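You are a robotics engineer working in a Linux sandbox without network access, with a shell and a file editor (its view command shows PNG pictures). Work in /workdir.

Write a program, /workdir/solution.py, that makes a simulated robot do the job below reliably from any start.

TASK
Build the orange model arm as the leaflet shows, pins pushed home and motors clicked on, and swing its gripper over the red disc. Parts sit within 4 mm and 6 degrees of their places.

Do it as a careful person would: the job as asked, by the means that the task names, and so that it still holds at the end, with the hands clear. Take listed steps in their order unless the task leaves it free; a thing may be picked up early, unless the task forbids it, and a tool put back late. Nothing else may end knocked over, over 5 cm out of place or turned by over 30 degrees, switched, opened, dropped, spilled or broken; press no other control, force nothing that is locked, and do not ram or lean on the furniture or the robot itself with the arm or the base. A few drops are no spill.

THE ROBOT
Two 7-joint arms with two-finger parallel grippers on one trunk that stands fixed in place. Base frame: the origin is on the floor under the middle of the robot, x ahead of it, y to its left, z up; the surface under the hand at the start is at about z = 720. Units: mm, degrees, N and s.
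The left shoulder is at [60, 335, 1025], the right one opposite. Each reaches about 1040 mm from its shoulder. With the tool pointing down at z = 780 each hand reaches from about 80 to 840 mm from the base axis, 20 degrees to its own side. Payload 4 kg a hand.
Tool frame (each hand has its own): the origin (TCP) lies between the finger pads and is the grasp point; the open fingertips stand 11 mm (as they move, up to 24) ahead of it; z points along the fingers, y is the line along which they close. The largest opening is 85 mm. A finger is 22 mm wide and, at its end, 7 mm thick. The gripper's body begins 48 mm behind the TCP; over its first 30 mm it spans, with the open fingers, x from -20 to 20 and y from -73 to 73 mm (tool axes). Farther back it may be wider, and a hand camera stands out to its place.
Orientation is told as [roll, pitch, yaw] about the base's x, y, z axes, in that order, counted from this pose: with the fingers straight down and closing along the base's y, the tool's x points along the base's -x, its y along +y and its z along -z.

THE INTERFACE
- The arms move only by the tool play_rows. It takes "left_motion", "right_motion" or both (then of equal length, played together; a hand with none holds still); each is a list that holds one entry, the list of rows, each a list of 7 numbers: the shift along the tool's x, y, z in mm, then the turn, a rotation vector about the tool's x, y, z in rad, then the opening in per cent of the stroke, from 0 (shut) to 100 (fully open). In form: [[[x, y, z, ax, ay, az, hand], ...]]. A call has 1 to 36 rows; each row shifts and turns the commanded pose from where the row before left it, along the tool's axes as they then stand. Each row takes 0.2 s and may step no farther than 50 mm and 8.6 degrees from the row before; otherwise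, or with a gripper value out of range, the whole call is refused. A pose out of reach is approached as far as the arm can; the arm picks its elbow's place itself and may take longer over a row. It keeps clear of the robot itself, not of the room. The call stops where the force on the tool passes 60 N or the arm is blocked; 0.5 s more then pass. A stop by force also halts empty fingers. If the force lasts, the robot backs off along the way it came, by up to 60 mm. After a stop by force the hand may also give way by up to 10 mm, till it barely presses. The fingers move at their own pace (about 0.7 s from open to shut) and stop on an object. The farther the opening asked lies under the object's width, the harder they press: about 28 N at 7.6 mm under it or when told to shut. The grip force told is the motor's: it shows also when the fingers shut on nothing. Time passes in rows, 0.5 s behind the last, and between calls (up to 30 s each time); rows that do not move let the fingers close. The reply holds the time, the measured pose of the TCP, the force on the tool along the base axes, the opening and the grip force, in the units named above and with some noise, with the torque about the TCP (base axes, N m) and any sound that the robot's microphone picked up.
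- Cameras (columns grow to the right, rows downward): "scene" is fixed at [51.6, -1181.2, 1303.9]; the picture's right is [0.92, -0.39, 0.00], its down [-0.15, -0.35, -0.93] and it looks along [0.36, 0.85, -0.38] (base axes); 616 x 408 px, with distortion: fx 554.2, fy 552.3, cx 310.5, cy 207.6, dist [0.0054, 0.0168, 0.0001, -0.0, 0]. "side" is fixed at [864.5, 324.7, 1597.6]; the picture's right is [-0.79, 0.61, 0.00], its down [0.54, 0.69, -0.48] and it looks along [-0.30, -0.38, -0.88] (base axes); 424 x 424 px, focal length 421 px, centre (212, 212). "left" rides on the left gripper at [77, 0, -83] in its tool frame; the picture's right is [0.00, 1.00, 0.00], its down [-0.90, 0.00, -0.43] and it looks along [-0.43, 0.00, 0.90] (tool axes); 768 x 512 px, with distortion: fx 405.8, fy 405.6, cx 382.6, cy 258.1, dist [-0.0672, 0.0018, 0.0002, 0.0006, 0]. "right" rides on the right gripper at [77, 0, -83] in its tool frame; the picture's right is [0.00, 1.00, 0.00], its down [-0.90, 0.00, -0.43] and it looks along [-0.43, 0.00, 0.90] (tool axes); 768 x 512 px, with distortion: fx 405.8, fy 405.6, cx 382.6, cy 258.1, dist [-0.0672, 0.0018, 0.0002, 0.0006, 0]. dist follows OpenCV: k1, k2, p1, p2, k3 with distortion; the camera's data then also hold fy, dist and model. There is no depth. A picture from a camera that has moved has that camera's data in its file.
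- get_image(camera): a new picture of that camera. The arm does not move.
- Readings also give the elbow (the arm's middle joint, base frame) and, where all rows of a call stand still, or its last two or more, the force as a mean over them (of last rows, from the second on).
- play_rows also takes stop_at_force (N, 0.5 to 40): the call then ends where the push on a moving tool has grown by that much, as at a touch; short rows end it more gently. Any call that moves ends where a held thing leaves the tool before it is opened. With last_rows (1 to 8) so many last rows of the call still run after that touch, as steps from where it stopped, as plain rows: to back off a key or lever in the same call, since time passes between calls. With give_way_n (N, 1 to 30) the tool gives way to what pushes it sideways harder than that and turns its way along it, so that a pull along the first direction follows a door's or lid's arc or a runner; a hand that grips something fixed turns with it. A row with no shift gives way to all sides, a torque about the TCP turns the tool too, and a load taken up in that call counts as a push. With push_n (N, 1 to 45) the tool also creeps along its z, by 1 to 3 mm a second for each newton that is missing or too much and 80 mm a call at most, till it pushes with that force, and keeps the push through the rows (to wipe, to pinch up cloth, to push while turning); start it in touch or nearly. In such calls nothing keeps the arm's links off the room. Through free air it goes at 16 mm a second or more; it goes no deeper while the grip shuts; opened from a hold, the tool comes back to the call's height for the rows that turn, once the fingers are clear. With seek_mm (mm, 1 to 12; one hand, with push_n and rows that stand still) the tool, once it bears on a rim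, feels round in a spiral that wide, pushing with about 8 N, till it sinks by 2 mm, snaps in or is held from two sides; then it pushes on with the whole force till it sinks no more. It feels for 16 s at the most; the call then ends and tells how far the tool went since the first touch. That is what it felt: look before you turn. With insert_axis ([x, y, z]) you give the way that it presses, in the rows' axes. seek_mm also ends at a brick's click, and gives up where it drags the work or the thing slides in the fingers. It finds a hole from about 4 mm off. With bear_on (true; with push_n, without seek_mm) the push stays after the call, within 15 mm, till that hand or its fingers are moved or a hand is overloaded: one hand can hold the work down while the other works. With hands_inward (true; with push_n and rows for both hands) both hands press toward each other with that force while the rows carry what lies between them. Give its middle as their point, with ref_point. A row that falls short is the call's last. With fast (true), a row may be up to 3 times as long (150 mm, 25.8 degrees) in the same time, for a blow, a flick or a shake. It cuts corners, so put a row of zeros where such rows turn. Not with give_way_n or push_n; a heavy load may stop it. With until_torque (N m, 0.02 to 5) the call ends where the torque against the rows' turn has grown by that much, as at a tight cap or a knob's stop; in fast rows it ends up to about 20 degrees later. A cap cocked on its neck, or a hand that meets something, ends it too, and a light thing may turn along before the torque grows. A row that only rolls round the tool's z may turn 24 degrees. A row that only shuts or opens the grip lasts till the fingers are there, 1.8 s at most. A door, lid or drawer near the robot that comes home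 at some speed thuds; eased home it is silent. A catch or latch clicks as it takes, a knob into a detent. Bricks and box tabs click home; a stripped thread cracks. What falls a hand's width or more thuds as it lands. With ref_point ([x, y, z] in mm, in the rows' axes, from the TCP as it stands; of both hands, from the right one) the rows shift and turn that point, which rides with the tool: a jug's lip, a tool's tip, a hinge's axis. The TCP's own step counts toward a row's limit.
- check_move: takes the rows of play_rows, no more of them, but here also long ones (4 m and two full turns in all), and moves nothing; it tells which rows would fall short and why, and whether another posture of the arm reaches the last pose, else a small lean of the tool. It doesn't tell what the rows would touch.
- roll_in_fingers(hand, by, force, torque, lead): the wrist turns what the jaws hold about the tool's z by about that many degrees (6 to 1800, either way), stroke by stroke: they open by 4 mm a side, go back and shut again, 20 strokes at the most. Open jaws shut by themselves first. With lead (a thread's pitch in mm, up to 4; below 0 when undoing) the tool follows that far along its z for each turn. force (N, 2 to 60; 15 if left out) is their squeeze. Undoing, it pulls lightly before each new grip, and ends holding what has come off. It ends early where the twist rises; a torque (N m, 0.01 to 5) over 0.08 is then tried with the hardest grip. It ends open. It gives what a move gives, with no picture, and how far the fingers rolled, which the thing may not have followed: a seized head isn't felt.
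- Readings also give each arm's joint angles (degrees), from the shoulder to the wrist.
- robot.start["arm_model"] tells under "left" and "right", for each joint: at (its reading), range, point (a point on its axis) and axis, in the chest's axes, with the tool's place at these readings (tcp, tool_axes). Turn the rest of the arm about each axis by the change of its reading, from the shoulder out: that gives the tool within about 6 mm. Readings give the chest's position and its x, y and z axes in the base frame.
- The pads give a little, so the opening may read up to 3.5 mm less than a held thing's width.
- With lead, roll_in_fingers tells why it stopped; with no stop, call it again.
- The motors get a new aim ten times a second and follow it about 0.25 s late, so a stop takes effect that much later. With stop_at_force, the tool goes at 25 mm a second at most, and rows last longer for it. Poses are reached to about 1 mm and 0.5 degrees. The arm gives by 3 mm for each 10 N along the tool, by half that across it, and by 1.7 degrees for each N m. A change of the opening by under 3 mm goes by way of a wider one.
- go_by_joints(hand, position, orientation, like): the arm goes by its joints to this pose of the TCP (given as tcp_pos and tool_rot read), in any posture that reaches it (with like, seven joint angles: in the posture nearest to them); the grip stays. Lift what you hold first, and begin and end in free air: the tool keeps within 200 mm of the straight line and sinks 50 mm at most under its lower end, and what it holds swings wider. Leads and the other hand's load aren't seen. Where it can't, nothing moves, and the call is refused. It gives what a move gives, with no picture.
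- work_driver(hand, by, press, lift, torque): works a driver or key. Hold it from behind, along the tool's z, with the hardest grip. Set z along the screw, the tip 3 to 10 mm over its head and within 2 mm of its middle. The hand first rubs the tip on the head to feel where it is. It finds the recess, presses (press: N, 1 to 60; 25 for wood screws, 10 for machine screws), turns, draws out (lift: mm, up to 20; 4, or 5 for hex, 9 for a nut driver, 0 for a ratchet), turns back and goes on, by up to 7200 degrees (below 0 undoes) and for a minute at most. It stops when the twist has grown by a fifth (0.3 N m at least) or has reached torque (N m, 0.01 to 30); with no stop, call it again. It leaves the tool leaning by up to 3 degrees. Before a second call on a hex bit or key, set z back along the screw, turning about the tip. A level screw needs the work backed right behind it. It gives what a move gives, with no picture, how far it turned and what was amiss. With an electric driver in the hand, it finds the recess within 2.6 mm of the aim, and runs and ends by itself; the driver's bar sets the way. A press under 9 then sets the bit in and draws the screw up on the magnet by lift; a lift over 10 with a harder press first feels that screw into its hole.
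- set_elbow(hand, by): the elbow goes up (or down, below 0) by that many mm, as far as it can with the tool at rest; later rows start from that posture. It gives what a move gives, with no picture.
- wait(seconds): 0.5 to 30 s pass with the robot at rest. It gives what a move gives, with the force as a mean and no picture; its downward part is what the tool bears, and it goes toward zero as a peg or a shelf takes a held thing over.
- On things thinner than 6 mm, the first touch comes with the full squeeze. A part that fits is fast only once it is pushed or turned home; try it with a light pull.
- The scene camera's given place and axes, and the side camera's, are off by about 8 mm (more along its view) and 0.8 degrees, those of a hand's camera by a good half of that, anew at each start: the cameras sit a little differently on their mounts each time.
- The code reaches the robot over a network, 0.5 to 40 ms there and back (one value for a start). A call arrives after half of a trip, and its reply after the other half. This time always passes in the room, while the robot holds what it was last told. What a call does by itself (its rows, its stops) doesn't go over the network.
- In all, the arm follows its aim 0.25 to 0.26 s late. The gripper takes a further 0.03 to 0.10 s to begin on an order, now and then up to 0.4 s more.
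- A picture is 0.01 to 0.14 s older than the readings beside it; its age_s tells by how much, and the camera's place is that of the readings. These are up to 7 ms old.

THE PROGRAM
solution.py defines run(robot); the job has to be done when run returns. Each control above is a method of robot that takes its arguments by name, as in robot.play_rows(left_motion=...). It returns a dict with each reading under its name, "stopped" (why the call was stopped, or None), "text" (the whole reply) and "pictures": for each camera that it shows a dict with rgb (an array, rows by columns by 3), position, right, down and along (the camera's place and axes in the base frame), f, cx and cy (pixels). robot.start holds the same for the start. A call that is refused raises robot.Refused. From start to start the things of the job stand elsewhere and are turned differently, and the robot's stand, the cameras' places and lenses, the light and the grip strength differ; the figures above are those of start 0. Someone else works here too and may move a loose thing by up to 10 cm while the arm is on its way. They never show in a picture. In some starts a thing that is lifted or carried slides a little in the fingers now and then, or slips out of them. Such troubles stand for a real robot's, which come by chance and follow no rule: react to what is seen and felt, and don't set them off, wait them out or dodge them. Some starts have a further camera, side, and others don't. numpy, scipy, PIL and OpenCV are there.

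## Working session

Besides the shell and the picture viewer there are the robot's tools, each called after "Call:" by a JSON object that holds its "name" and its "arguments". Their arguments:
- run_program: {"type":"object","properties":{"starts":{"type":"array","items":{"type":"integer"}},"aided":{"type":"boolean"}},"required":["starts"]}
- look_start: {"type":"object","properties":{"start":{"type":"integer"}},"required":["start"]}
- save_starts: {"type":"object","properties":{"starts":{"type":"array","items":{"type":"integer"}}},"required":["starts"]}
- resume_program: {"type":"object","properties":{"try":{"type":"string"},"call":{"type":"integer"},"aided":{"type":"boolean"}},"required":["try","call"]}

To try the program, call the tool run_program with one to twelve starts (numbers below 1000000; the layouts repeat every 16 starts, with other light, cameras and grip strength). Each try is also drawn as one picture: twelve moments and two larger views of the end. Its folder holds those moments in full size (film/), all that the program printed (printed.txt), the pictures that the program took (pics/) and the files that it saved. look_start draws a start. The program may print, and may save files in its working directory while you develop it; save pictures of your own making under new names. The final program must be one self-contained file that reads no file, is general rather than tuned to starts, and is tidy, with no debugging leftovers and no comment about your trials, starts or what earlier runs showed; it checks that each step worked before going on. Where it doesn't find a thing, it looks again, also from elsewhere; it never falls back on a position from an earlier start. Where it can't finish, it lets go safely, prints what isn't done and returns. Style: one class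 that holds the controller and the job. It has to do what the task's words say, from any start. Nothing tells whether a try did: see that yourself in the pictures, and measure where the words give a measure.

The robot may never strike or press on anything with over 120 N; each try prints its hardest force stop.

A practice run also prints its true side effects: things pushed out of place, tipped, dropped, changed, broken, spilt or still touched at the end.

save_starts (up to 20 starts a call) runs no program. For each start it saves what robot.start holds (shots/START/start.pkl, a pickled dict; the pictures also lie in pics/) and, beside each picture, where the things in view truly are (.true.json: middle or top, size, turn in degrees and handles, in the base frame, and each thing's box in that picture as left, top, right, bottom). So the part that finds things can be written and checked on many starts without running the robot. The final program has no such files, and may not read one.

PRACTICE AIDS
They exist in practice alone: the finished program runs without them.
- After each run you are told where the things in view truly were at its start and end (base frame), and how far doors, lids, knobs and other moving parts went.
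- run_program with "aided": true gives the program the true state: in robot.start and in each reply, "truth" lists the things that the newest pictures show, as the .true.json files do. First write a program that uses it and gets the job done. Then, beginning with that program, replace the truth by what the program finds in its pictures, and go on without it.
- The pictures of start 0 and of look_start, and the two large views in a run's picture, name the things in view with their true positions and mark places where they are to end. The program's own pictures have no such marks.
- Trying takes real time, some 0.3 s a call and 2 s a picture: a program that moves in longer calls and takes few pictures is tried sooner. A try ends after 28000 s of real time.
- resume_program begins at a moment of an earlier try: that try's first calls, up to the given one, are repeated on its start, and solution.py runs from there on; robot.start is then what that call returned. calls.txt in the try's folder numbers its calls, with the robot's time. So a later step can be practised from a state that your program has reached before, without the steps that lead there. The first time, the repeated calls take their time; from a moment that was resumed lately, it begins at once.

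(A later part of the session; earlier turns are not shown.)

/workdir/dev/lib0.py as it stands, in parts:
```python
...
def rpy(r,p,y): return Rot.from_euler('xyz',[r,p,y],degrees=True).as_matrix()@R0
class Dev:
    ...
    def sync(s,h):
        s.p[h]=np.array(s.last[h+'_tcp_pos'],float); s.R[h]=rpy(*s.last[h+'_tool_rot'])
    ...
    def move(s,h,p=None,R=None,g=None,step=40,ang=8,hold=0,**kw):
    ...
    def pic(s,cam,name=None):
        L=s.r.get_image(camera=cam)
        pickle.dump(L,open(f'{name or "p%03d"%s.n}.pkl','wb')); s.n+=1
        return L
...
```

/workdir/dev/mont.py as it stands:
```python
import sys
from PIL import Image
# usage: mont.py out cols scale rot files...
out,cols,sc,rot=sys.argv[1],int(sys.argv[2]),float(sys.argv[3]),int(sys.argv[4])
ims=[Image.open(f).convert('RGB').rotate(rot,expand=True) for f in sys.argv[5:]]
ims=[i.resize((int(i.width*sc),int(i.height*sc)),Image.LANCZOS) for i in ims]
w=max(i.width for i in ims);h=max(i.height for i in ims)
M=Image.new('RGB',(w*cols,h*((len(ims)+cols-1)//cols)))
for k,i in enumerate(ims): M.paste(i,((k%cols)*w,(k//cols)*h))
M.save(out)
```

View /workdir/v/a.png

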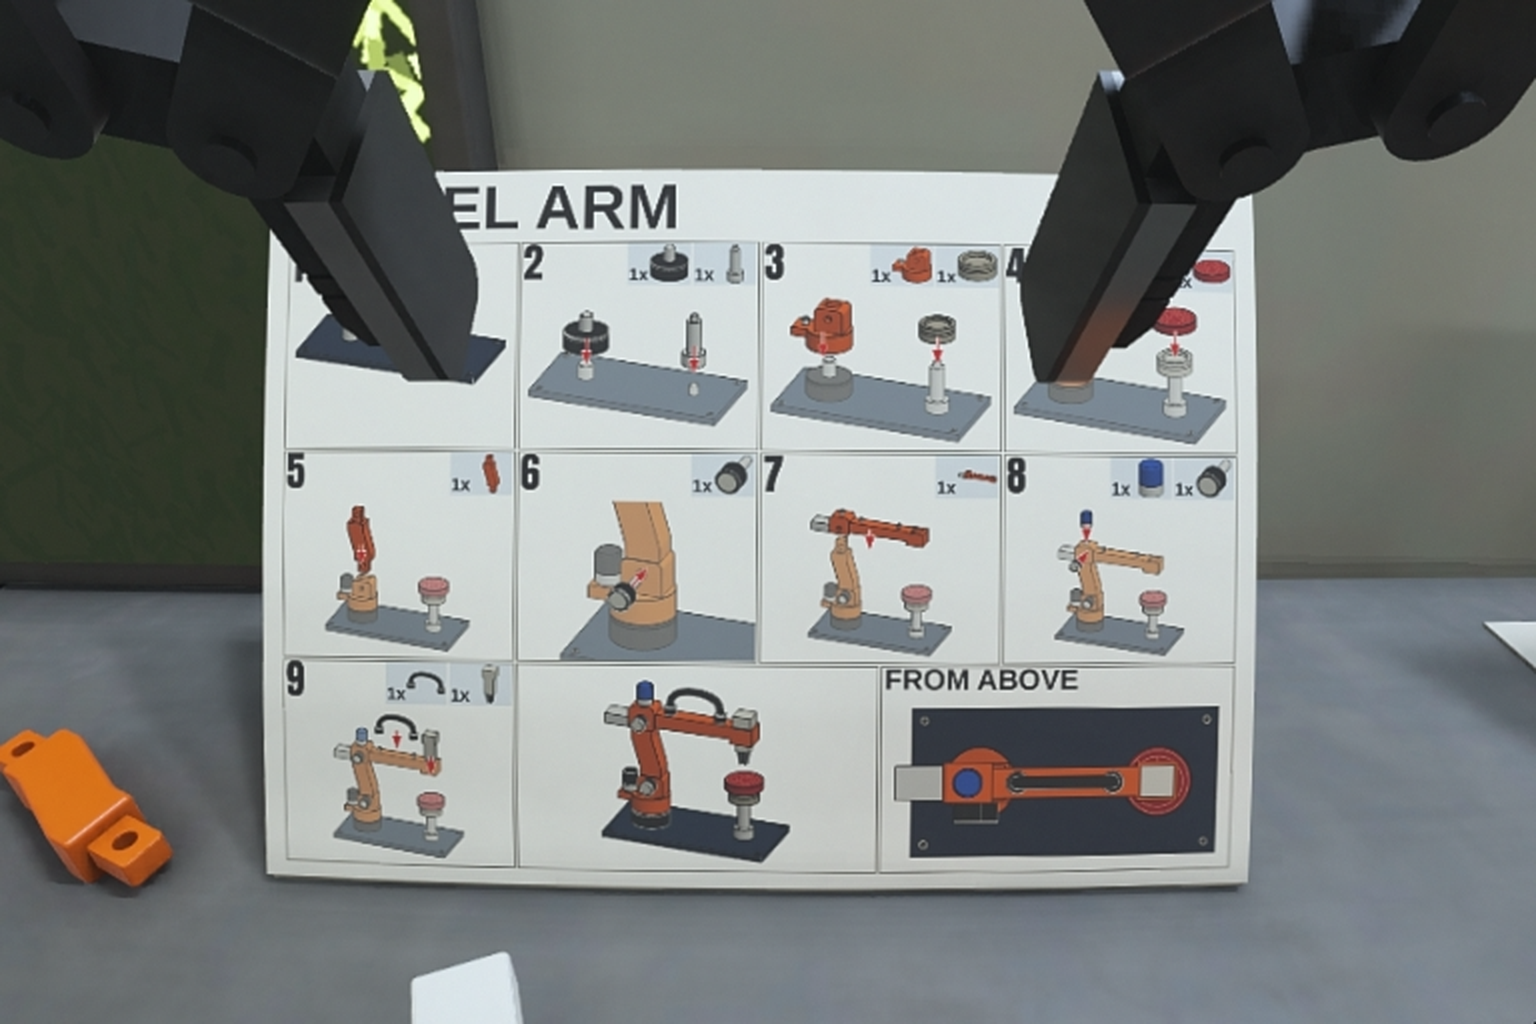

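View /workdir/v/b.png

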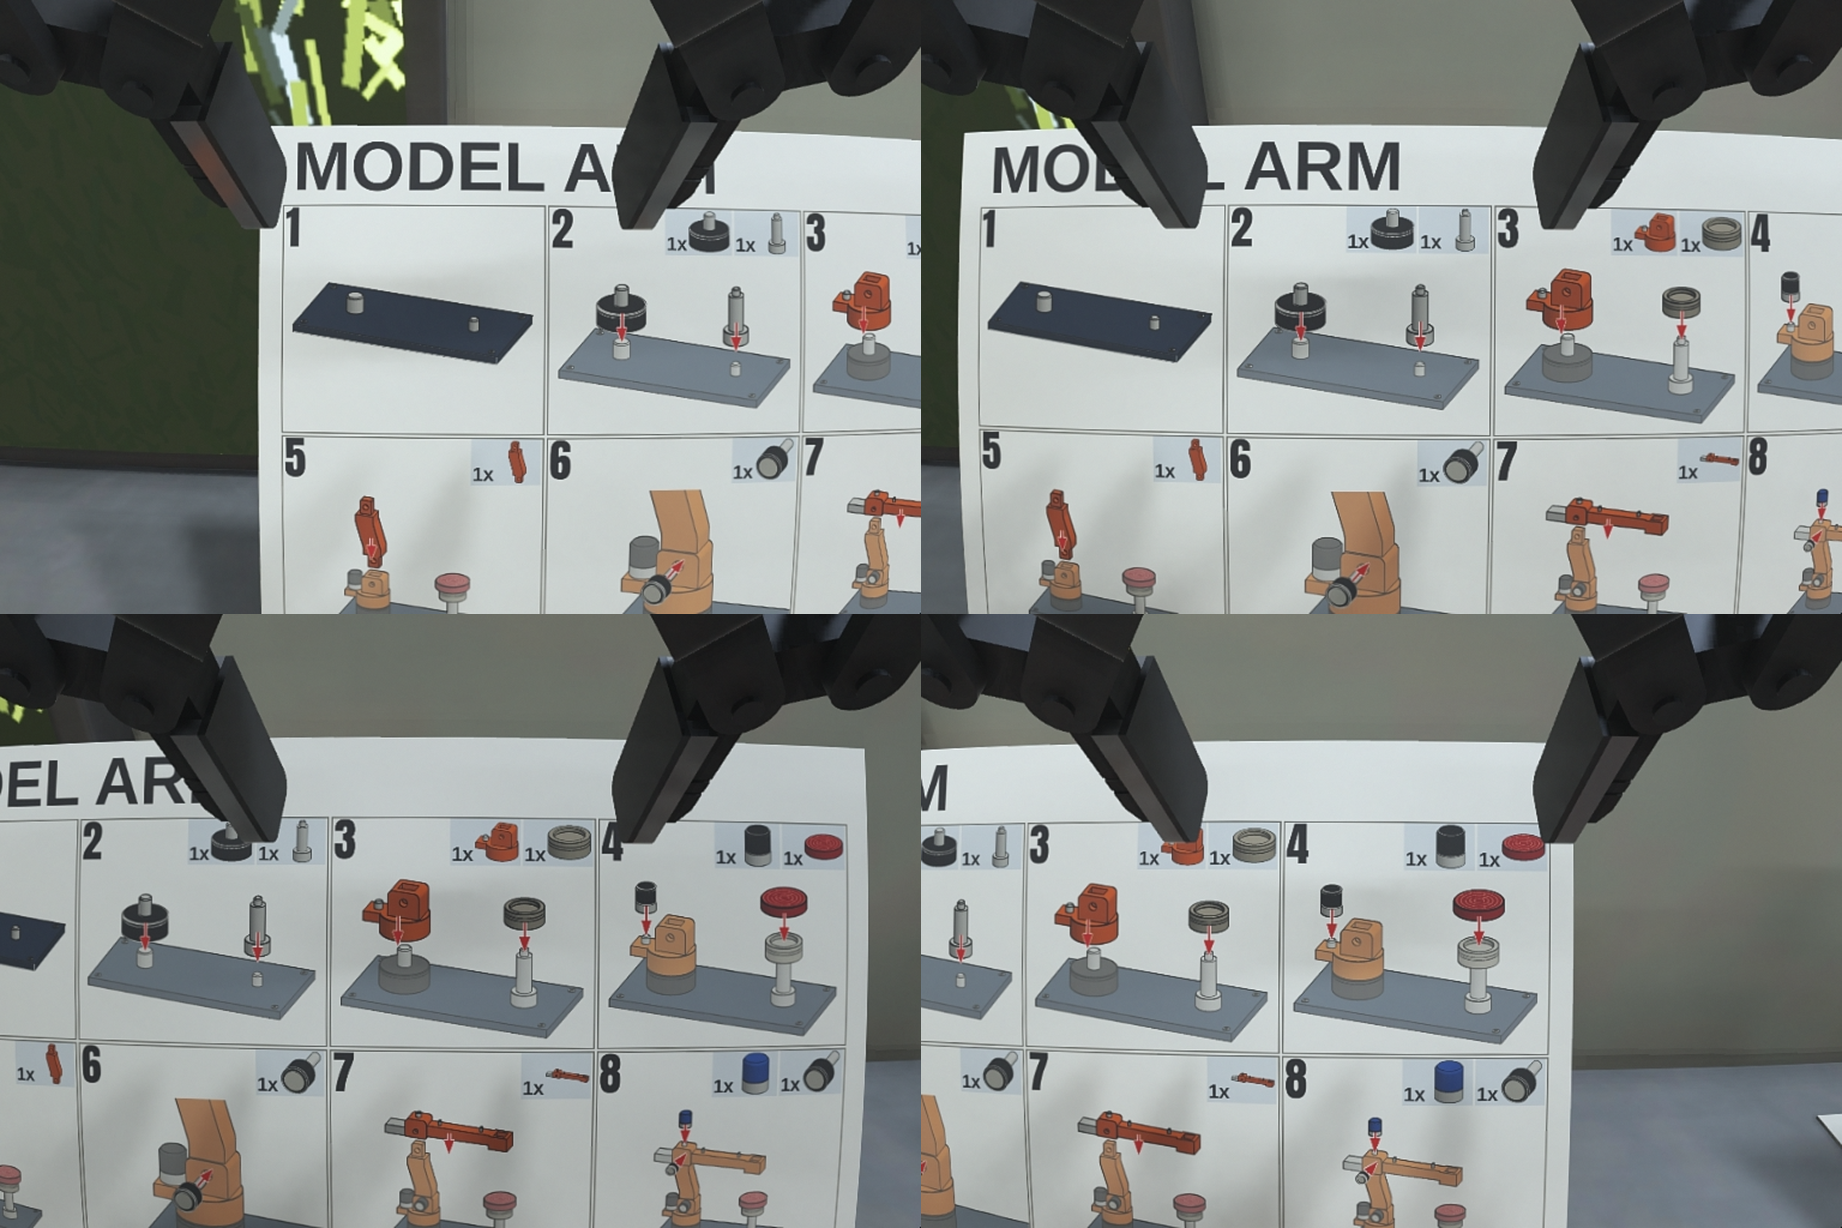

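View /workdir/v/c.png

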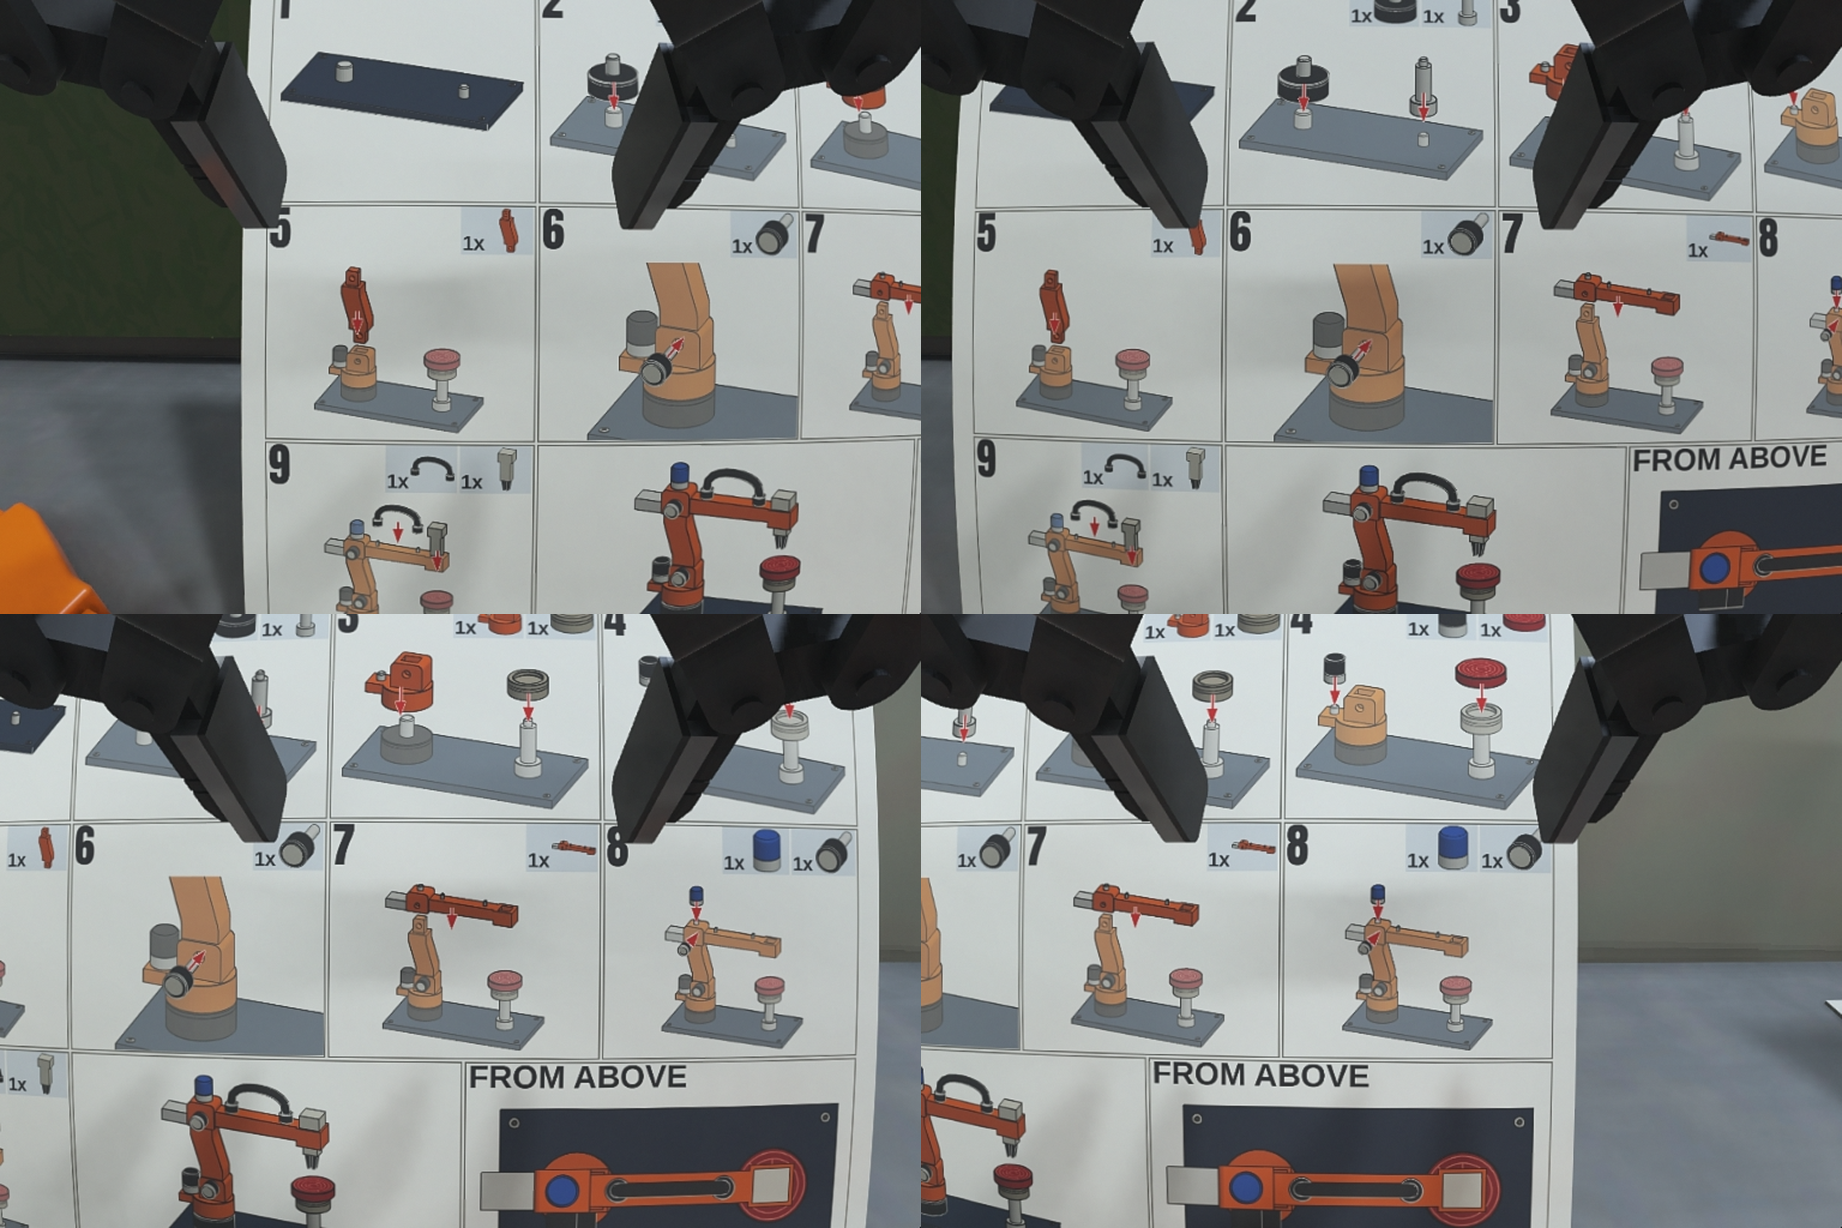

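View /workdir/v/d.png

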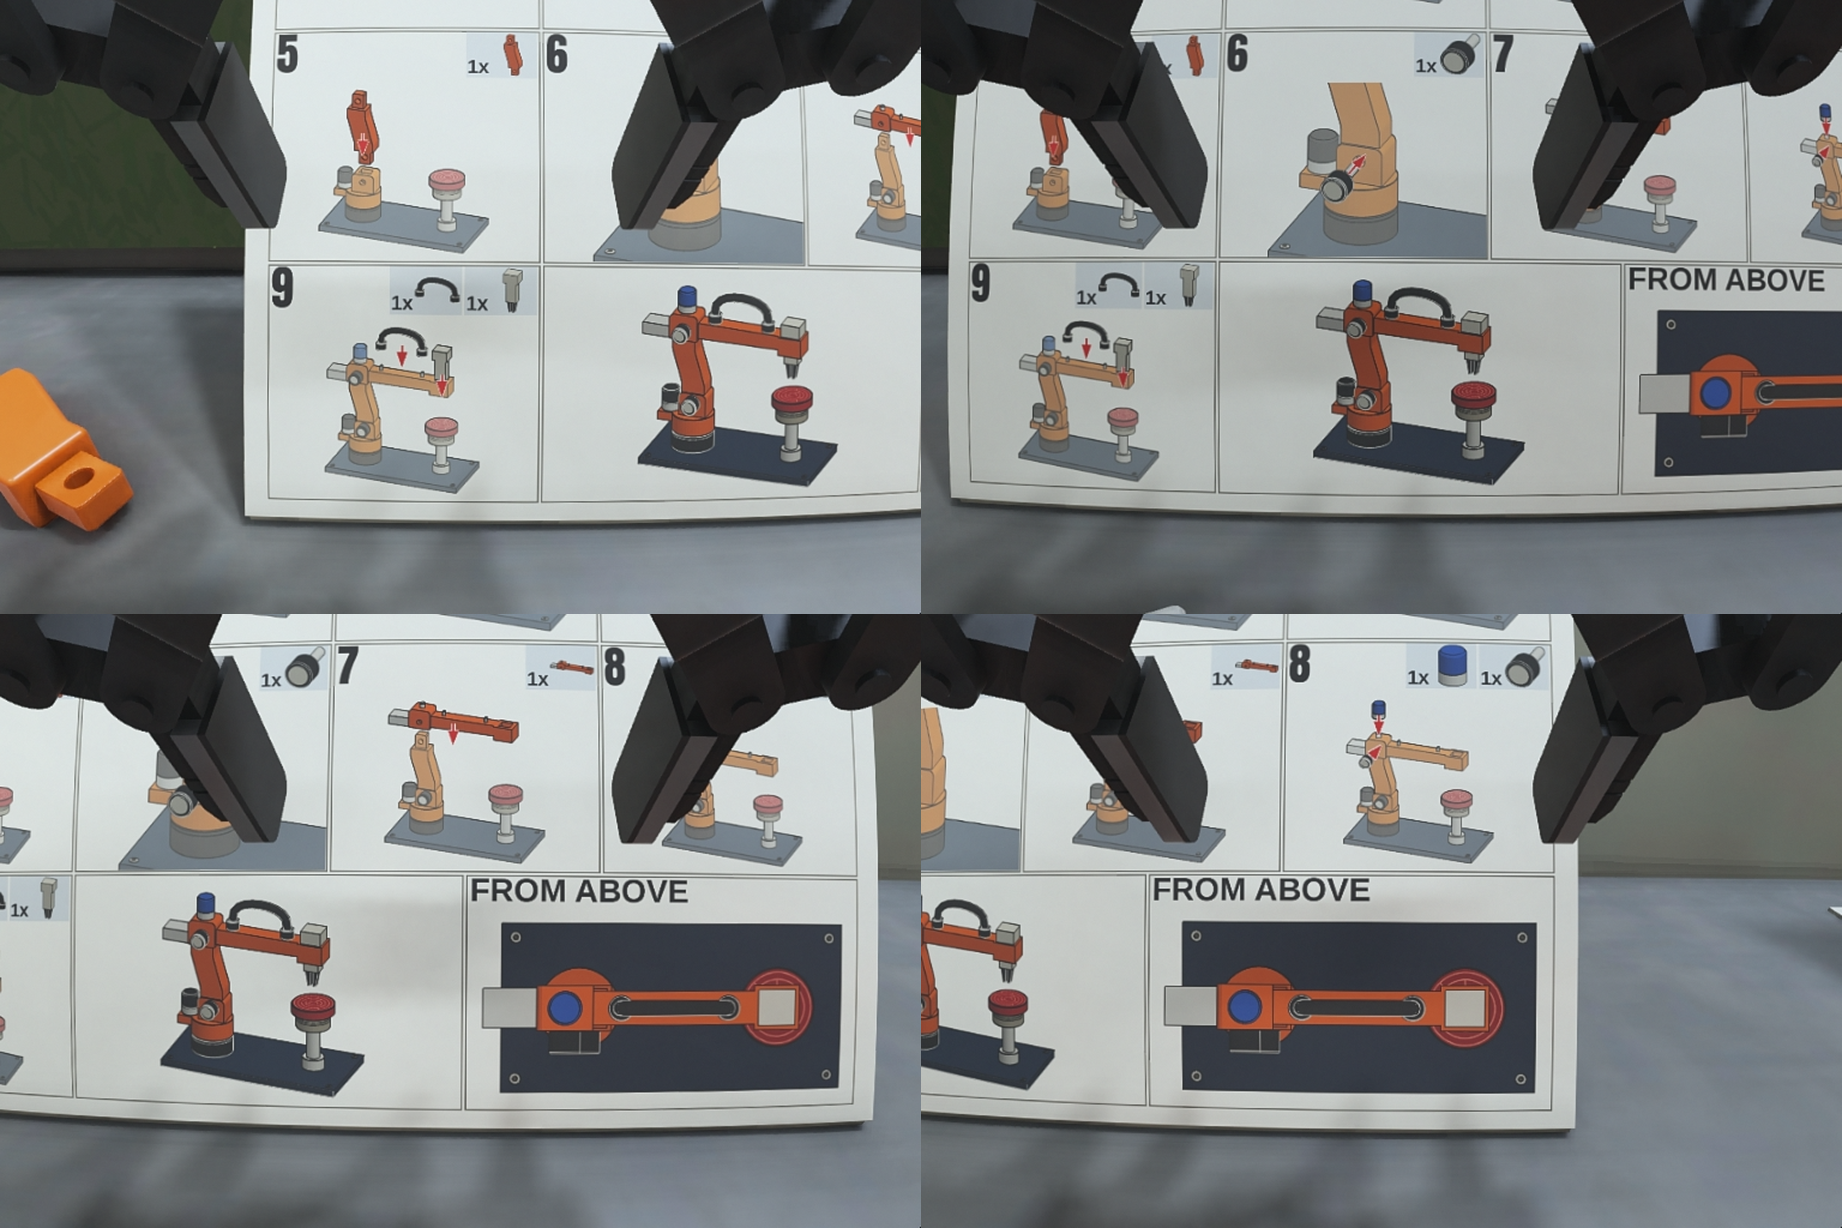

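```bash
cd /workdir
cat dev/lib0.py > solution.py; cat >> solution.py <<'E'
def run(robot):
    d=Dev(robot)
    def ring(h,name,c,dist,views):
        for k,(yaw,pitch) in enumerate(views):
            R=rpy(0,pitch,yaw)
            along=R@np.array([-0.43,0,0.903]); cam=np.array(c,float)-along*dist
            p=cam-R@np.array([77,0,-83.])
            if p[2]<825: p=p-along*(825-p[2])/abs(along[2])
            if k==0: d.move(h,[d.p[h][0],d.p[h][1],900]); d.move(h,[p[0],p[1],900],R)
            d.move(h,p,R,hold=2)
            d.pic(h,f'{name}_{h}_{k}')
    V=[(0,25),(0,0),(0,-25),(-60,-25),(-90,0),(-120,-25),(-180,0),(-90,25)]
    d.move('right',[400,-450,1000])
    ring('left','plate',[570,-50,730],260,[(0,25),(0,0),(0,-20),(-45,0),(-90,0),(-135,0),(-180,0),(-90,20)])
    ring('left','stud',[570,15,735],170,[(0,25),(0,-25),(-90,-20)])
    ring('left','turret',[437,197,748],170,V)
    ring('left','sock',[570,180,748],190,V)
    ring('left','pins',[665,180,740],170,V)
    ring('left','lower',[829,142,734],170,[(0,25),(0,0),(0,-25),(-45,-25),(-90,0),(-70,-25),(30,-20)])
    ring('left','ped',[410,-10,745],190,[(0,25),(0,0),(-60,-25),(-90,-25),(-120,-25),(-180,0)])
    d.move('left',[400,100,1000]);d.move('left',[400,400,1000],rpy(0,0,-90))
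    ring('right','post',[402,-77,755],170,[(0,25),(0,0),(0,-25),(30,-25),(-90,-25)])
    ring('right','cradle',[470,-255,735],170,[(0,25),(0,0),(0,-25),(30,-25),(-90,-25)])
    ring('right','disc',[586,-274,730],170,[(0,25),(0,0),(0,-25),(30,-25),(-90,-25)])
    ring('right','cond',[476,-407,740],170,[(0,25),(0,0),(0,-25),(50,-25),(-40,-25),(-127,-25)])
    ring('right','fore',[690,-289,740],220,[(0,25),(0,0),(-14,-25),(40,-25),(-60,-25),(-104,0)])
    ring('right','foreA',[705,-230,740],170,[(0,25),(0,0),(-14,-25),(40,-25),(-60,-25)])
    ring('right','foreB',[670,-370,740],170,[(0,25),(0,0),(-14,-25),(40,-25),(-60,-25)])
    ring('right','grip',[711,-93,770],170,[(0,25),(0,0),(21,-25),(50,-25),(-30,-25),(-69,-25)])
E
```

```text
(no output)
```

Call:
{"name": "run_program", "arguments": {"starts": [0]}}

```text
start 0: the program ran to its end; ended at 256 s after 215 calls; force stops 1, the hardest at 67 N; side effects: none; picture: runs/003_start0/film.png
truly, at the start (base frame, mm): disc post middle [402.0, -77.0, 754.0], turned -27.0 degrees; disc cradle middle [429.0, -250.0, 730.0], turned 20.0 degrees; model disc middle [586.0, -274.0, 729.0], turned -32.0 degrees; arm pedestal middle [382.0, 0.0, 743.0], turned -17.0 degrees; arm turret middle [437.0, 197.0, 748.0], turned -50.0 degrees; lower arm middle [829.0, 142.0, 734.0], turned 159.0 degrees; joint pin middle [666.0, 215.0, 740.0], turned -90.0 degrees; forearm middle [690.0, -289.0, 742.0], turned -104.0 degrees; joint pin middle [665.0, 145.0, 739.0], turned -90.0 degrees; model gripper middle [711.0, -93.0, 760.0], turned 111.0 degrees; cable conduit middle [476.0, -407.0, 743.0], turned -37.0 degrees; model motor middle [451.0, 17.0, 735.0], turned 142.0 degrees; model motor middle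 [507.0, -258.0, 735.0], turned -147.0 degrees; green plug middle [550.0, -518.0, 728.0], turned -90.0 degrees; green lead middle [443.0, -555.0, 723.0]; model arm leaflet middle [898.0, -174.0, 853.0], turned -90.0 degrees
truly, at the end (base frame, mm): disc post middle [402.0, -77.0, 754.0], turned -27.0 degrees; disc cradle middle [429.0, -250.0, 730.0], turned 20.0 degrees; model disc middle [586.0, -274.0, 729.0], turned -32.0 degrees; arm pedestal middle [382.0, 0.0, 743.0], turned -17.0 degrees; arm turret middle [437.0, 197.0, 748.0], turned -50.0 degrees; lower arm middle [829.0, 142.0, 734.0], turned 159.0 degrees; joint pin middle [666.0, 215.0, 740.0], turned -90.0 degrees; forearm middle [690.0, -289.0, 742.0], turned -104.0 degrees; joint pin middle [665.0, 145.0, 739.0], turned -90.0 degrees; model gripper middle [711.0, -93.0, 760.0], turned 111.0 degrees; cable conduit middle [476.0, -407.0, 743.0], turned -37.0 degrees; model motor middle [451.0, 17.0, 735.0], turned 142.0 degrees; model motor middle [507.0, -258.0, 735.0], turned -147.0 degrees; green plug middle [550.0, -511.0, 728.0], turned -87.0 degrees; green plug middle [550.0, -592.0, 728.0], turned -90.0 degrees; yellow plug middle [562.0, -655.0, 728.0], turned -90.0 degrees
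2.   825. ] -> [505.6, -427.0, 793.4] [-6.4, -24.6, -63.6] F [-0.4, 0.0, -0.3] M [0.0, -0.02, -0.01] w 85.3 0.2 t 221.4 None []
move right [ 680.1 -186.8  825. ] -> [572.9, -461.8, 787.2] [1.1, -31.1, -166.7] F [0.1, 0.5, 0.6] M [-0.03, 0.0, -0.01] w 85.3 0.0 t 225.0 None []
move right [ 680.1 -186.8  900. ] -> [580.4, -458.9, 861.9] [1.0, -30.9, -166.7] F [-0.2, 0.6, 0.4] M [-0.05, 0.03, 0.03] w 85.3 0.0 t 226.0 None []
move right [ 703.1 -370.   900. ] -> [398.7, -429.4, 880.1] [-4.9, 20.9, -108.1] F [-0.1, -2.1, -0.9] M [0.05, 0.0, 0.01] w 85.3 0.0 t 228.6 None []
move right [ 703.1 -370.   825. ] -> [392.2, -431.6, 805.4] [-5.2, 21.3, -108.3] F [0.5, 0.6, -0.5] M [-0.02, 0.01, 0.01] w 85.3 0.0 t 229.9 None []
move right [ 667. -370.  825.] -> [402.5, -398.6, 802.4] [-5.1, -3.5, -106.1] F [0.2, 0.7, 0.5] M [-0.01, 0.0, -0.01] w 85.3 0.1 t 231.7 None []
move right [ 621.7 -357.9  825. ] -> [425.0, -357.8, 797.1] [-4.7, -29.7, -118.0] F [-0.5, -0.2, 0.6] M [-0.01, 0.04, 0.01] w 85.3 0.0 t 233.5 None []
move right [ 631.8 -402.   825. ] -> [381.0, -354.5, 802.2] [-6.8, -24.8, -63.4] F [-0.5, -0.3, 0.2] M [-0.02, 0.01, 0.02] w 85.3 0.1 t 235.9 None []
move right [ 645.1 -326.8  825. ] -> [449.2, -388.7, 796.5] [0.8, -31.2, -166.6] F [-0.5, 0.1, 0.5] M [0.0, 0.01, 0.03] w 85.3 0.0 t 239.5 None []
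move right [ 645.1 -326.8  900. ] -> [456.9, -385.6, 872.4] [0.8, -31.1, -166.6] F [-0.2, -0.3, -0.2] M [0.04, 0.04, -0.04] w 85.3 0.1 t 240.7 None []
move right [744.3 -93.  900. ] -> [653.5, -547.2, 858.2] [-5.2, 21.2, -108.2] F [0.1, 0.0, -0.1] M [-0.03, 0.02, -0.03] w 85.3 0.0 t 243.2 None []
move right [744.3 -93.  832.3] -> [645.7, -550.9, 791.3] [-5.2, 21.1, -108.3] F [0.8, -0.9, 0.7] M [-0.04, -0.01, 0.03] w 85.3 0.1 t 244.6 None []
move right [714.9 -93.  840.5] -> [649.8, -529.0, 795.5] [-5.3, -4.4, -105.3] F [-11.7, -6.6, 0.1] M [0.0, -0.04, 0.52] w 85.3 0.4 t 246.4 None []
move right [ 686.5 -102.4  835.6] -> [652.7, -492.0, 791.6] [-6.3, -26.5, -82.6] F [-2.5, -1.5, -0.8] M [0.01, -0.12, -0.02] w 85.3 0.2 t 248.4 None []
move right [ 694.1 -113.1  835.6] -> [639.3, -492.2, 793.1] [-6.5, -23.7, -53.8] F [-5.3, 2.9, 0.1] M [-0.03, 0.0, -0.24] w 85.3 0.6 t 250.2 None []
move right [688.3 -79.9 835.6] -> [671.8, -499.1, 789.3] [-2.4, -30.4, -134.9] F [-0.6, 0.6, -0.9] M [0.05, 0.0, 0.04] w 85.3 0.0 t 255.5 None []
move right [701.6 -68.5 835.6] -> [671.7, -499.1, 789.3] [-2.4, -30.4, -134.9] F [-0.3, 0.3, 0.3] M [0.03, 0.01, 0.0] w 85.3 0.0 t 256.3 None []
```

```bash
cd /workdir; cut -c1-150 runs/003_start0/printed.txt | awk '{print NR": "$0}' | sed -n '1,112p' | cut -c1-105 | awk 'NR%3==1' ; grep -v None runs/003_start0/printed.txt
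```

```text
1: move right [ 400. -450. 1000.] -> [398.2, -450.6, 999.4] [0.2, -0.3, 0.1] F [0.3, -0.4, -0.5] M [-0.02
4: move left [602.6 -50.  882.3] -> [586.6, -6.1, 881.9] [0.0, 19.9, 0.0] F [0.2, 0.3, -0.8] M [-0.01, 0.
7: move left [545.4 -25.4 881.8] -> [530.4, 15.6, 876.0] [3.4, -3.6, -45.1] F [-1.2, -0.3, 0.6] M [0.01, 
10: move left [604.8 -50.  881.8] -> [546.7, 23.9, 878.5] [4.8, -1.3, -75.3] F [-0.2, -0.6, 0.0] M [-0.01
13: move left [603.1  15.  900. ] -> [482.4, 6.0, 892.0] [-5.3, 26.2, 102.5] F [0.6, -0.1, -0.2] M [0.02,
16: move left [570.   58.2 825. ] -> [455.0, -38.2, 813.3] [-1.6, -24.9, 15.3] F [-0.1, 0.4, -0.2] M [-0.
19: move left [470.2 197.  825. ] -> [345.3, -170.0, 803.9] [-5.4, 26.4, 102.3] F [-0.9, -0.4, 0.6] M [0.
22: move left [416.9 231.8 825. ] -> [325.7, -221.9, 800.1] [-8.6, -25.7, 48.0] F [0.6, -0.1, 0.4] M [0.0
25: move left [436.2 197.  825. ] -> [354.0, -193.2, 801.6] [4.8, -6.3, -75.7] F [0.1, 0.4, 0.0] M [-0.03
28: move left [603.2 180.  900. ] -> [323.5, -22.0, 858.9] [-5.6, 31.1, 101.8] F [0.0, 0.9, 0.1] M [0.0, 
31: move left [528.3 180.  826.3] -> [349.2, -100.0, 795.3] [-5.1, -19.0, 106.4] F [0.6, -0.2, 0.3] M [-0
34: move left [590.8 216.1 826.3] -> [298.3, -49.9, 784.6] [-3.7, -32.1, -13.7] F [-0.2, -0.6, 0.1] M [-0
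37: move left [570.  146.8 900. ] -> [362.9, -47.0, 867.2] [-6.5, 19.7, 12.3] F [-1.1, 0.4, -0.2] M [0.03
40: move left [662. 180. 825.] -> [314.5, 23.7, 817.6] [-5.0, 5.5, 100.8] F [0.5, 0.8, -0.1] M [0.01, -0.
43: move left [665. 183. 825.] -> [280.7, -4.1, 815.4] [-7.2, -24.7, 41.5] F [0.5, 0.0, 0.3] M [0.0, 0.02
46: move left [665.  146.9 825. ] -> [257.8, 25.7, 812.8] [-31.4, 27.9, 113.0] F [-0.5, -0.1, -0.2] M [0.
49: move left [862.1 142.  825. ] -> [249.2, 17.1, 807.1] [-31.5, 31.2, 119.2] F [-0.2, 0.5, 0.0] M [0.03
52: move left [788.6 182.4 825. ] -> [271.7, -61.9, 798.8] [-31.2, -33.7, 105.2] F [-0.3, 0.4, 0.3] M [-0
55: move left [790.7 119.9 825. ] -> [307.7, -19.9, 828.2] [-17.9, 2.5, 167.3] F [0.6, 0.8, 0.4] M [-0.01
58: move left [443.2 -10.  827.3] -> [616.6, -189.8, 945.3] [-31.5, 31.3, 119.4] F [-0.2, 0.2, -0.3] M [0
61: move left [410.   33.8 825. ] -> [625.7, -211.9, 947.4] [-34.7, 10.4, 120.0] F [-0.1, -1.5, 0.0] M [-
64: move left [ 400.  100. 1000.] -> [616.1, -198.1, 946.6] [-43.2, 1.9, 97.7] F [0.3, -0.1, 0.5] M [0.02
67: move right [435.3 -77.  900. ] -> [417.1, -261.6, 898.7] [0.0, 12.7, 0.2] F [-0.3, -0.9, 0.0] M [0.01
70: move right [370.3 -77.  825. ] -> [392.2, -261.2, 815.6] [-0.1, -22.4, -0.2] F [-0.1, -1.1, 0.1] M [0
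73: move right [402.  -45.3 900. ] -> [425.4, -229.9, 854.5] [-2.7, -24.8, -88.9] F [0.0, -0.4, 0.5] M [0
76: move right [ 464.6 -255.   825. ] -> [483.9, -439.1, 777.7] [0.1, 2.3, 0.0] F [0.3, 0.6, 0.2] M [0.05
79: move right [ 470.  -199.1  825. ] -> [489.2, -383.7, 776.6] [-2.5, -24.8, -88.8] F [0.6, -0.1, 0.5] M
82: move right [ 619.1 -274.   825. ] -> [635.0, -459.4, 797.2] [-6.4, 24.6, -8.2] F [-18.3, 2.3, 41.7] M
85: move right [ 532.4 -305.   825. ] -> [545.7, -481.7, 772.7] [-1.8, -23.8, 26.8] F [0.4, -0.2, 0.1] M 
88: move right [ 509.1 -407.   900. ] -> [525.5, -589.9, 776.4] [-1.7, 25.3, -0.2] F [0.0, 0.1, -0.3] M [
91: move right [ 426.2 -407.   825. ] -> [429.0, -405.4, 825.3] [-0.6, -24.0, -0.1] F [0.4, -0.5, -0.8] M
94: move right [ 506.  -367.2  825. ] -> [509.8, -366.3, 822.7] [-0.8, -25.6, -127.1] F [0.1, 0.4, 0.1] M
97: move right [ 722.9 -289.   852.3] -> [502.5, -391.5, 811.4] [-4.3, -24.1, -119.1] F [0.7, -0.3, -0.1]
100: move right [ 640.3 -330.7  837.4] -> [448.3, -382.8, 808.9] [-6.4, -24.7, -63.8] F [1.0, 0.6, 0.0] M
103: move right [ 694.3 -271.9  900. ] -> [495.3, -448.3, 869.8] [4.6, -3.7, 149.3] F [-0.2, -0.1, -0.5] 
106: move right [ 702. -230.  825.] -> [525.3, -471.4, 792.0] [-4.9, -3.8, -106.1] F [-0.6, -0.2, -0.7] M
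109: move right [ 680.1 -186.8  825. ] -> [572.9, -461.8, 787.2] [1.1, -31.1, -166.7] F [0.1, 0.5, 0.6] M
112: move right [ 703.1 -370.   825. ] -> [392.2, -431.6, 805.4] [-5.2, 21.3, -108.3] F [0.5, 0.6, -0.5] 
move right [ 509.1 -407.   825. ] -> [527.4, -590.9, 733.0] [-1.4, 21.2, 1.6] F [-2.8, 0.0, 5.5] M [0.15, -0.04, 0.13] w 86.6 1.7 t 180.2 stopped in row 4 (right hand): the force on the tool passed its limit at 67 N (the readings are from after the stop); the commanded pose is now the measured one []
```

```bash
cd /workdir; sed -n '1,14p;64,70p' runs/003_start0/printed.txt | cut -c1-170; python3 -c "
import pickle
for n in ('plate_left_0','plate_left_5'):
    d=pickle.load(open(f'runs/003_start0/{n}.pkl','rb')); print(d['text']); print(d.keys())"
```

```text
move right [ 400. -450. 1000.] -> [398.2, -450.6, 999.4] [0.2, -0.3, 0.1] F [0.3, -0.4, -0.5] M [-0.02, -0.01, 0.01] w 85.1 0.0 t 2.0 None []
move left [519.2 161.  900. ] -> [518.9, 160.7, 901.1] [0.0, 0.0, 0.0] F [0.2, 0.3, 0.0] M [0.01, 0.03, 0.0] w 85.1 0.0 t 3.4 None []
move left [602.6 -50.  900. ] -> [584.4, -6.3, 900.6] [0.0, 19.9, 0.0] F [0.1, 0.1, 0.7] M [0.01, 0.01, 0.0] w 85.1 0.0 t 5.6 None []
move left [602.6 -50.  882.3] -> [586.6, -6.1, 881.9] [0.0, 19.9, 0.0] F [0.2, 0.3, -0.8] M [-0.01, 0.01, -0.03] w 85.1 0.0 t 6.8 None []
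move left [535.2 -50.  881.8] -> [521.1, -7.8, 876.2] [-0.3, -5.1, 0.2] F [-0.1, 0.1, -0.6] M [0.04, 0.02, -0.01] w 85.1 0.0 t 9.0 None []
move left [485.4 -50.  860.7] -> [472.8, -7.7, 851.5] [-0.2, -25.1, 0.2] F [-0.3, 0.1, 0.4] M [0.02, -0.03, 0.0] w 85.1 0.1 t 10.6 None []
move left [545.4 -25.4 881.8] -> [530.4, 15.6, 876.0] [3.4, -3.6, -45.1] F [-1.2, -0.3, 0.6] M [0.01, -0.02, 0.0] w 85.1 0.0 t 13.0 None []
move left [570.  -15.2 881.8] -> [546.4, 23.8, 878.0] [4.8, -1.2, -75.3] F [-0.1, -0.4, 0.3] M [-0.02, 0.01, -0.01] w 85.1 0.0 t 15.2 None []
move left [594.6 -25.4 881.8] -> [546.7, 23.9, 878.4] [4.7, -1.3, -75.3] F [0.1, -0.8, -0.2] M [0.03, 0.03, -0.03] w 85.1 0.0 t 16.0 None []
move left [604.8 -50.  881.8] -> [546.7, 23.9, 878.5] [4.8, -1.3, -75.3] F [-0.2, -0.6, 0.0] M [-0.01, 0.03, -0.02] w 85.1 0.1 t 16.8 None []
move left [570.  -69.2 884.5] -> [573.5, -5.3, 884.1] [-1.4, 15.3, 14.2] F [0.1, 0.2, 0.8] M [-0.01, -0.03, 0.01] w 85.1 0.0 t 20.2 None []
move left [570.  -69.2 900. ] -> [572.1, -5.6, 899.3] [-1.4, 15.2, 14.1] F [-0.2, -1.3, -0.1] M [-0.02, 0.01, 0.0] w 85.1 0.0 t 21.0 None []
move left [603.1  15.  900. ] -> [482.4, 6.0, 892.0] [-5.3, 26.2, 102.5] F [0.6, -0.1, -0.2] M [0.02, -0.01, 0.0] w 85.1 0.0 t 23.9 None []
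move left [603.1  15.  825. ] -> [489.9, 6.5, 816.7] [-5.2, 26.1, 102.3] F [0.2, 0.0, 0.3] M [-0.01, 0.04, 0.0] w 85.1 0.0 t 25.3 None []
move left [ 400.  100. 1000.] -> [616.1, -198.1, 946.6] [-43.2, 1.9, 97.7] F [0.3, -0.1, 0.5] M [0.02, -0.01, 0.0] w 85.1 0.0 t 127.3 None []
move left [ 400.  400. 1000.] -> [719.9, -178.3, 1045.9] [-32.8, 29.8, 132.6] F [0.6, 0.0, -0.9] M [0.01, 0.0, -0.02] w 85.1 0.0 t 129.1 None []
move right [ 400. -450.  900.] -> [399.7, -450.3, 899.4] [0.1, 0.0, 0.0] F [0.2, 0.2, 0.6] M [0.0, 0.0, -0.01] w 85.1 0.0 t 130.3 None []
move right [435.3 -77.  900. ] -> [417.1, -261.6, 898.7] [0.0, 12.7, 0.2] F [-0.3, -0.9, 0.0] M [0.01, -0.01, -0.03] w 85.1 0.1 t 132.2 None []
move right [435.3 -77.  825. ] -> [436.2, -262.1, 825.0] [0.0, 12.7, 0.2] F [-0.1, 0.1, 0.3] M [0.01, -0.01, 0.02] w 85.1 0.0 t 133.5 None []
move right [405.9 -77.  825.5] -> [406.4, -261.5, 819.3] [0.1, -12.3, -0.2] F [-0.3, -0.9, 0.7] M [-0.01, -0.01, -0.04] w 85.1 0.0 t 135.4 None []
move right [370.3 -77.  825. ] -> [392.2, -261.2, 815.6] [-0.1, -22.4, -0.2] F [-0.1, -1.1, 0.1] M [0.02, -0.04, -0.01] w 85.1 0.0 t 137.1 None []
taken
dict_keys(['stopped', 'text', 'taken', 'pictures'])
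taken
dict_keys(['stopped', 'text', 'taken', 'pictures'])
```

View /workdir/runs/003_start0/film.png

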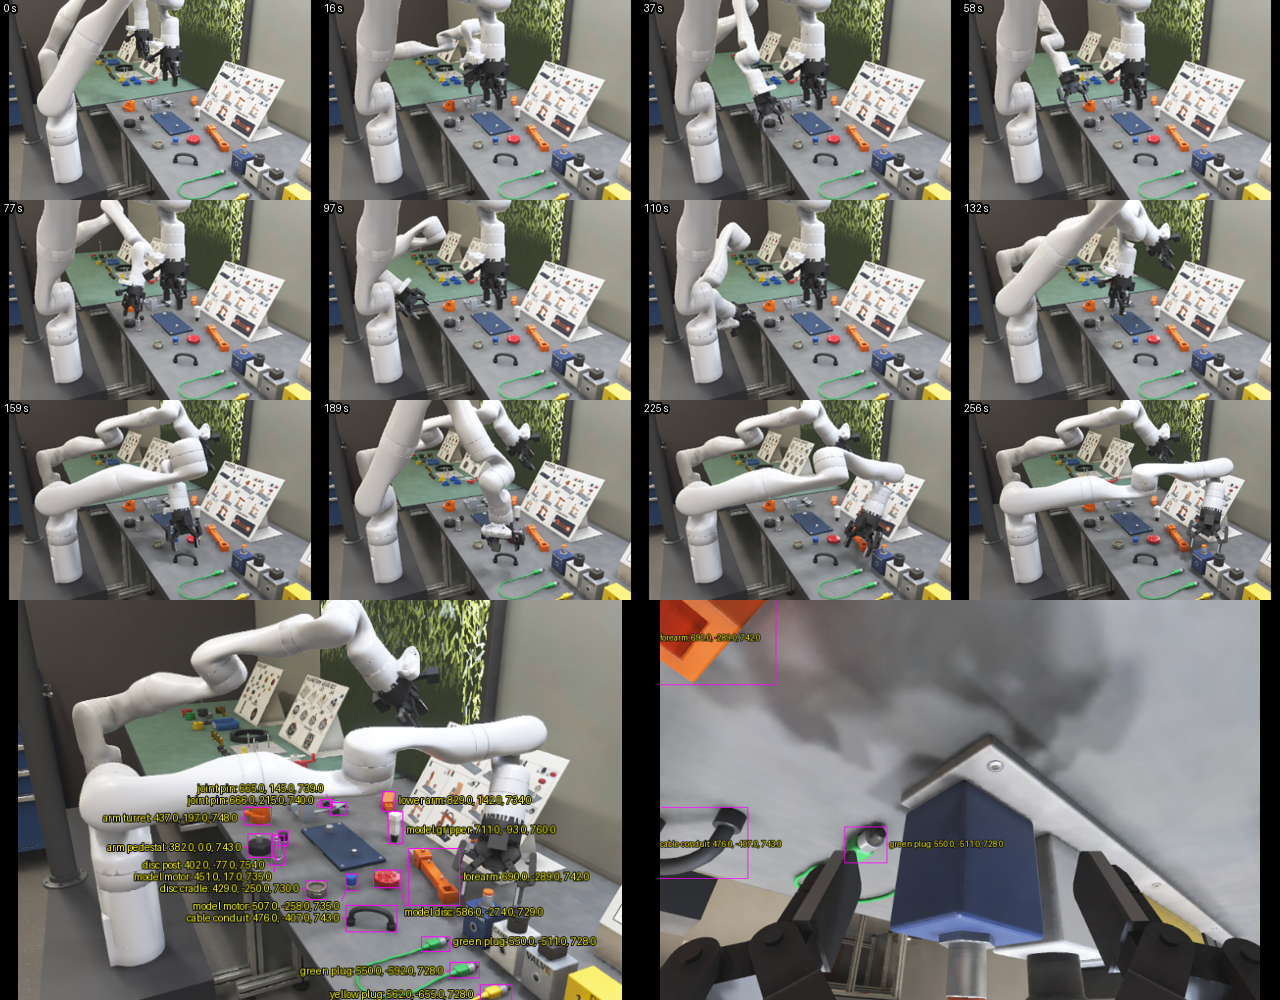

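```bash
cd /workdir; cat dev/lib0.py > solution.py; cat >> solution.py <<'E'
def show(L,h='left'):
    o='right' if h=='left' else 'left'
    print('   ',' | '.join(l for l in L['text'].split('\n') if not l.startswith(o) and not l.startswith('chest')))
    print('    keys',[k for k in L if not k.startswith(o) and not k.startswith(h)])
def run(robot):
    d=Dev(robot)
    d.move('right',[400,-450,1000])
    d.move('left',[519,161,900])
    rows=d.rows('left',np.array([602,-50,900.]),rpy(0,25,0),100)
    t=time.time(); L=robot.check_move(left_motion=[rows]); print(time.time()-t,L)
    L=d.move('left',[602,-50,900],rpy(0,25,0)); show(L)
    d.sync('left')
    L=d.move('left',[570,0,950],rpy(0,0,-90)); show(L)
    d.sync('left')
    L=d.move('left',[570,0,950],rpy(0,0,-180)); show(L)
    d.sync('left')
    L=robot.set_elbow(hand='left',by=-100); show(L)
    L=robot.set_elbow(hand='left',by=200); show(L)
    L=robot.go_by_joints(hand='left',position=[570,0,950],orientation=[0,0,-180]); show(L)
    L=robot.go_by_joints(hand='left',position=[570,0,950],orientation=[0,0,90]); show(L)
    L=robot.go_by_joints(hand='left',position=[500,150,950],orientation=[0,0,0],like=[-3,31,-40,76,20,79,143]); show(L)
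    L=robot.wait(seconds=1); show(L)
    L=robot.wait(seconds=1); show(L)
E
```

```text
(no output)
```

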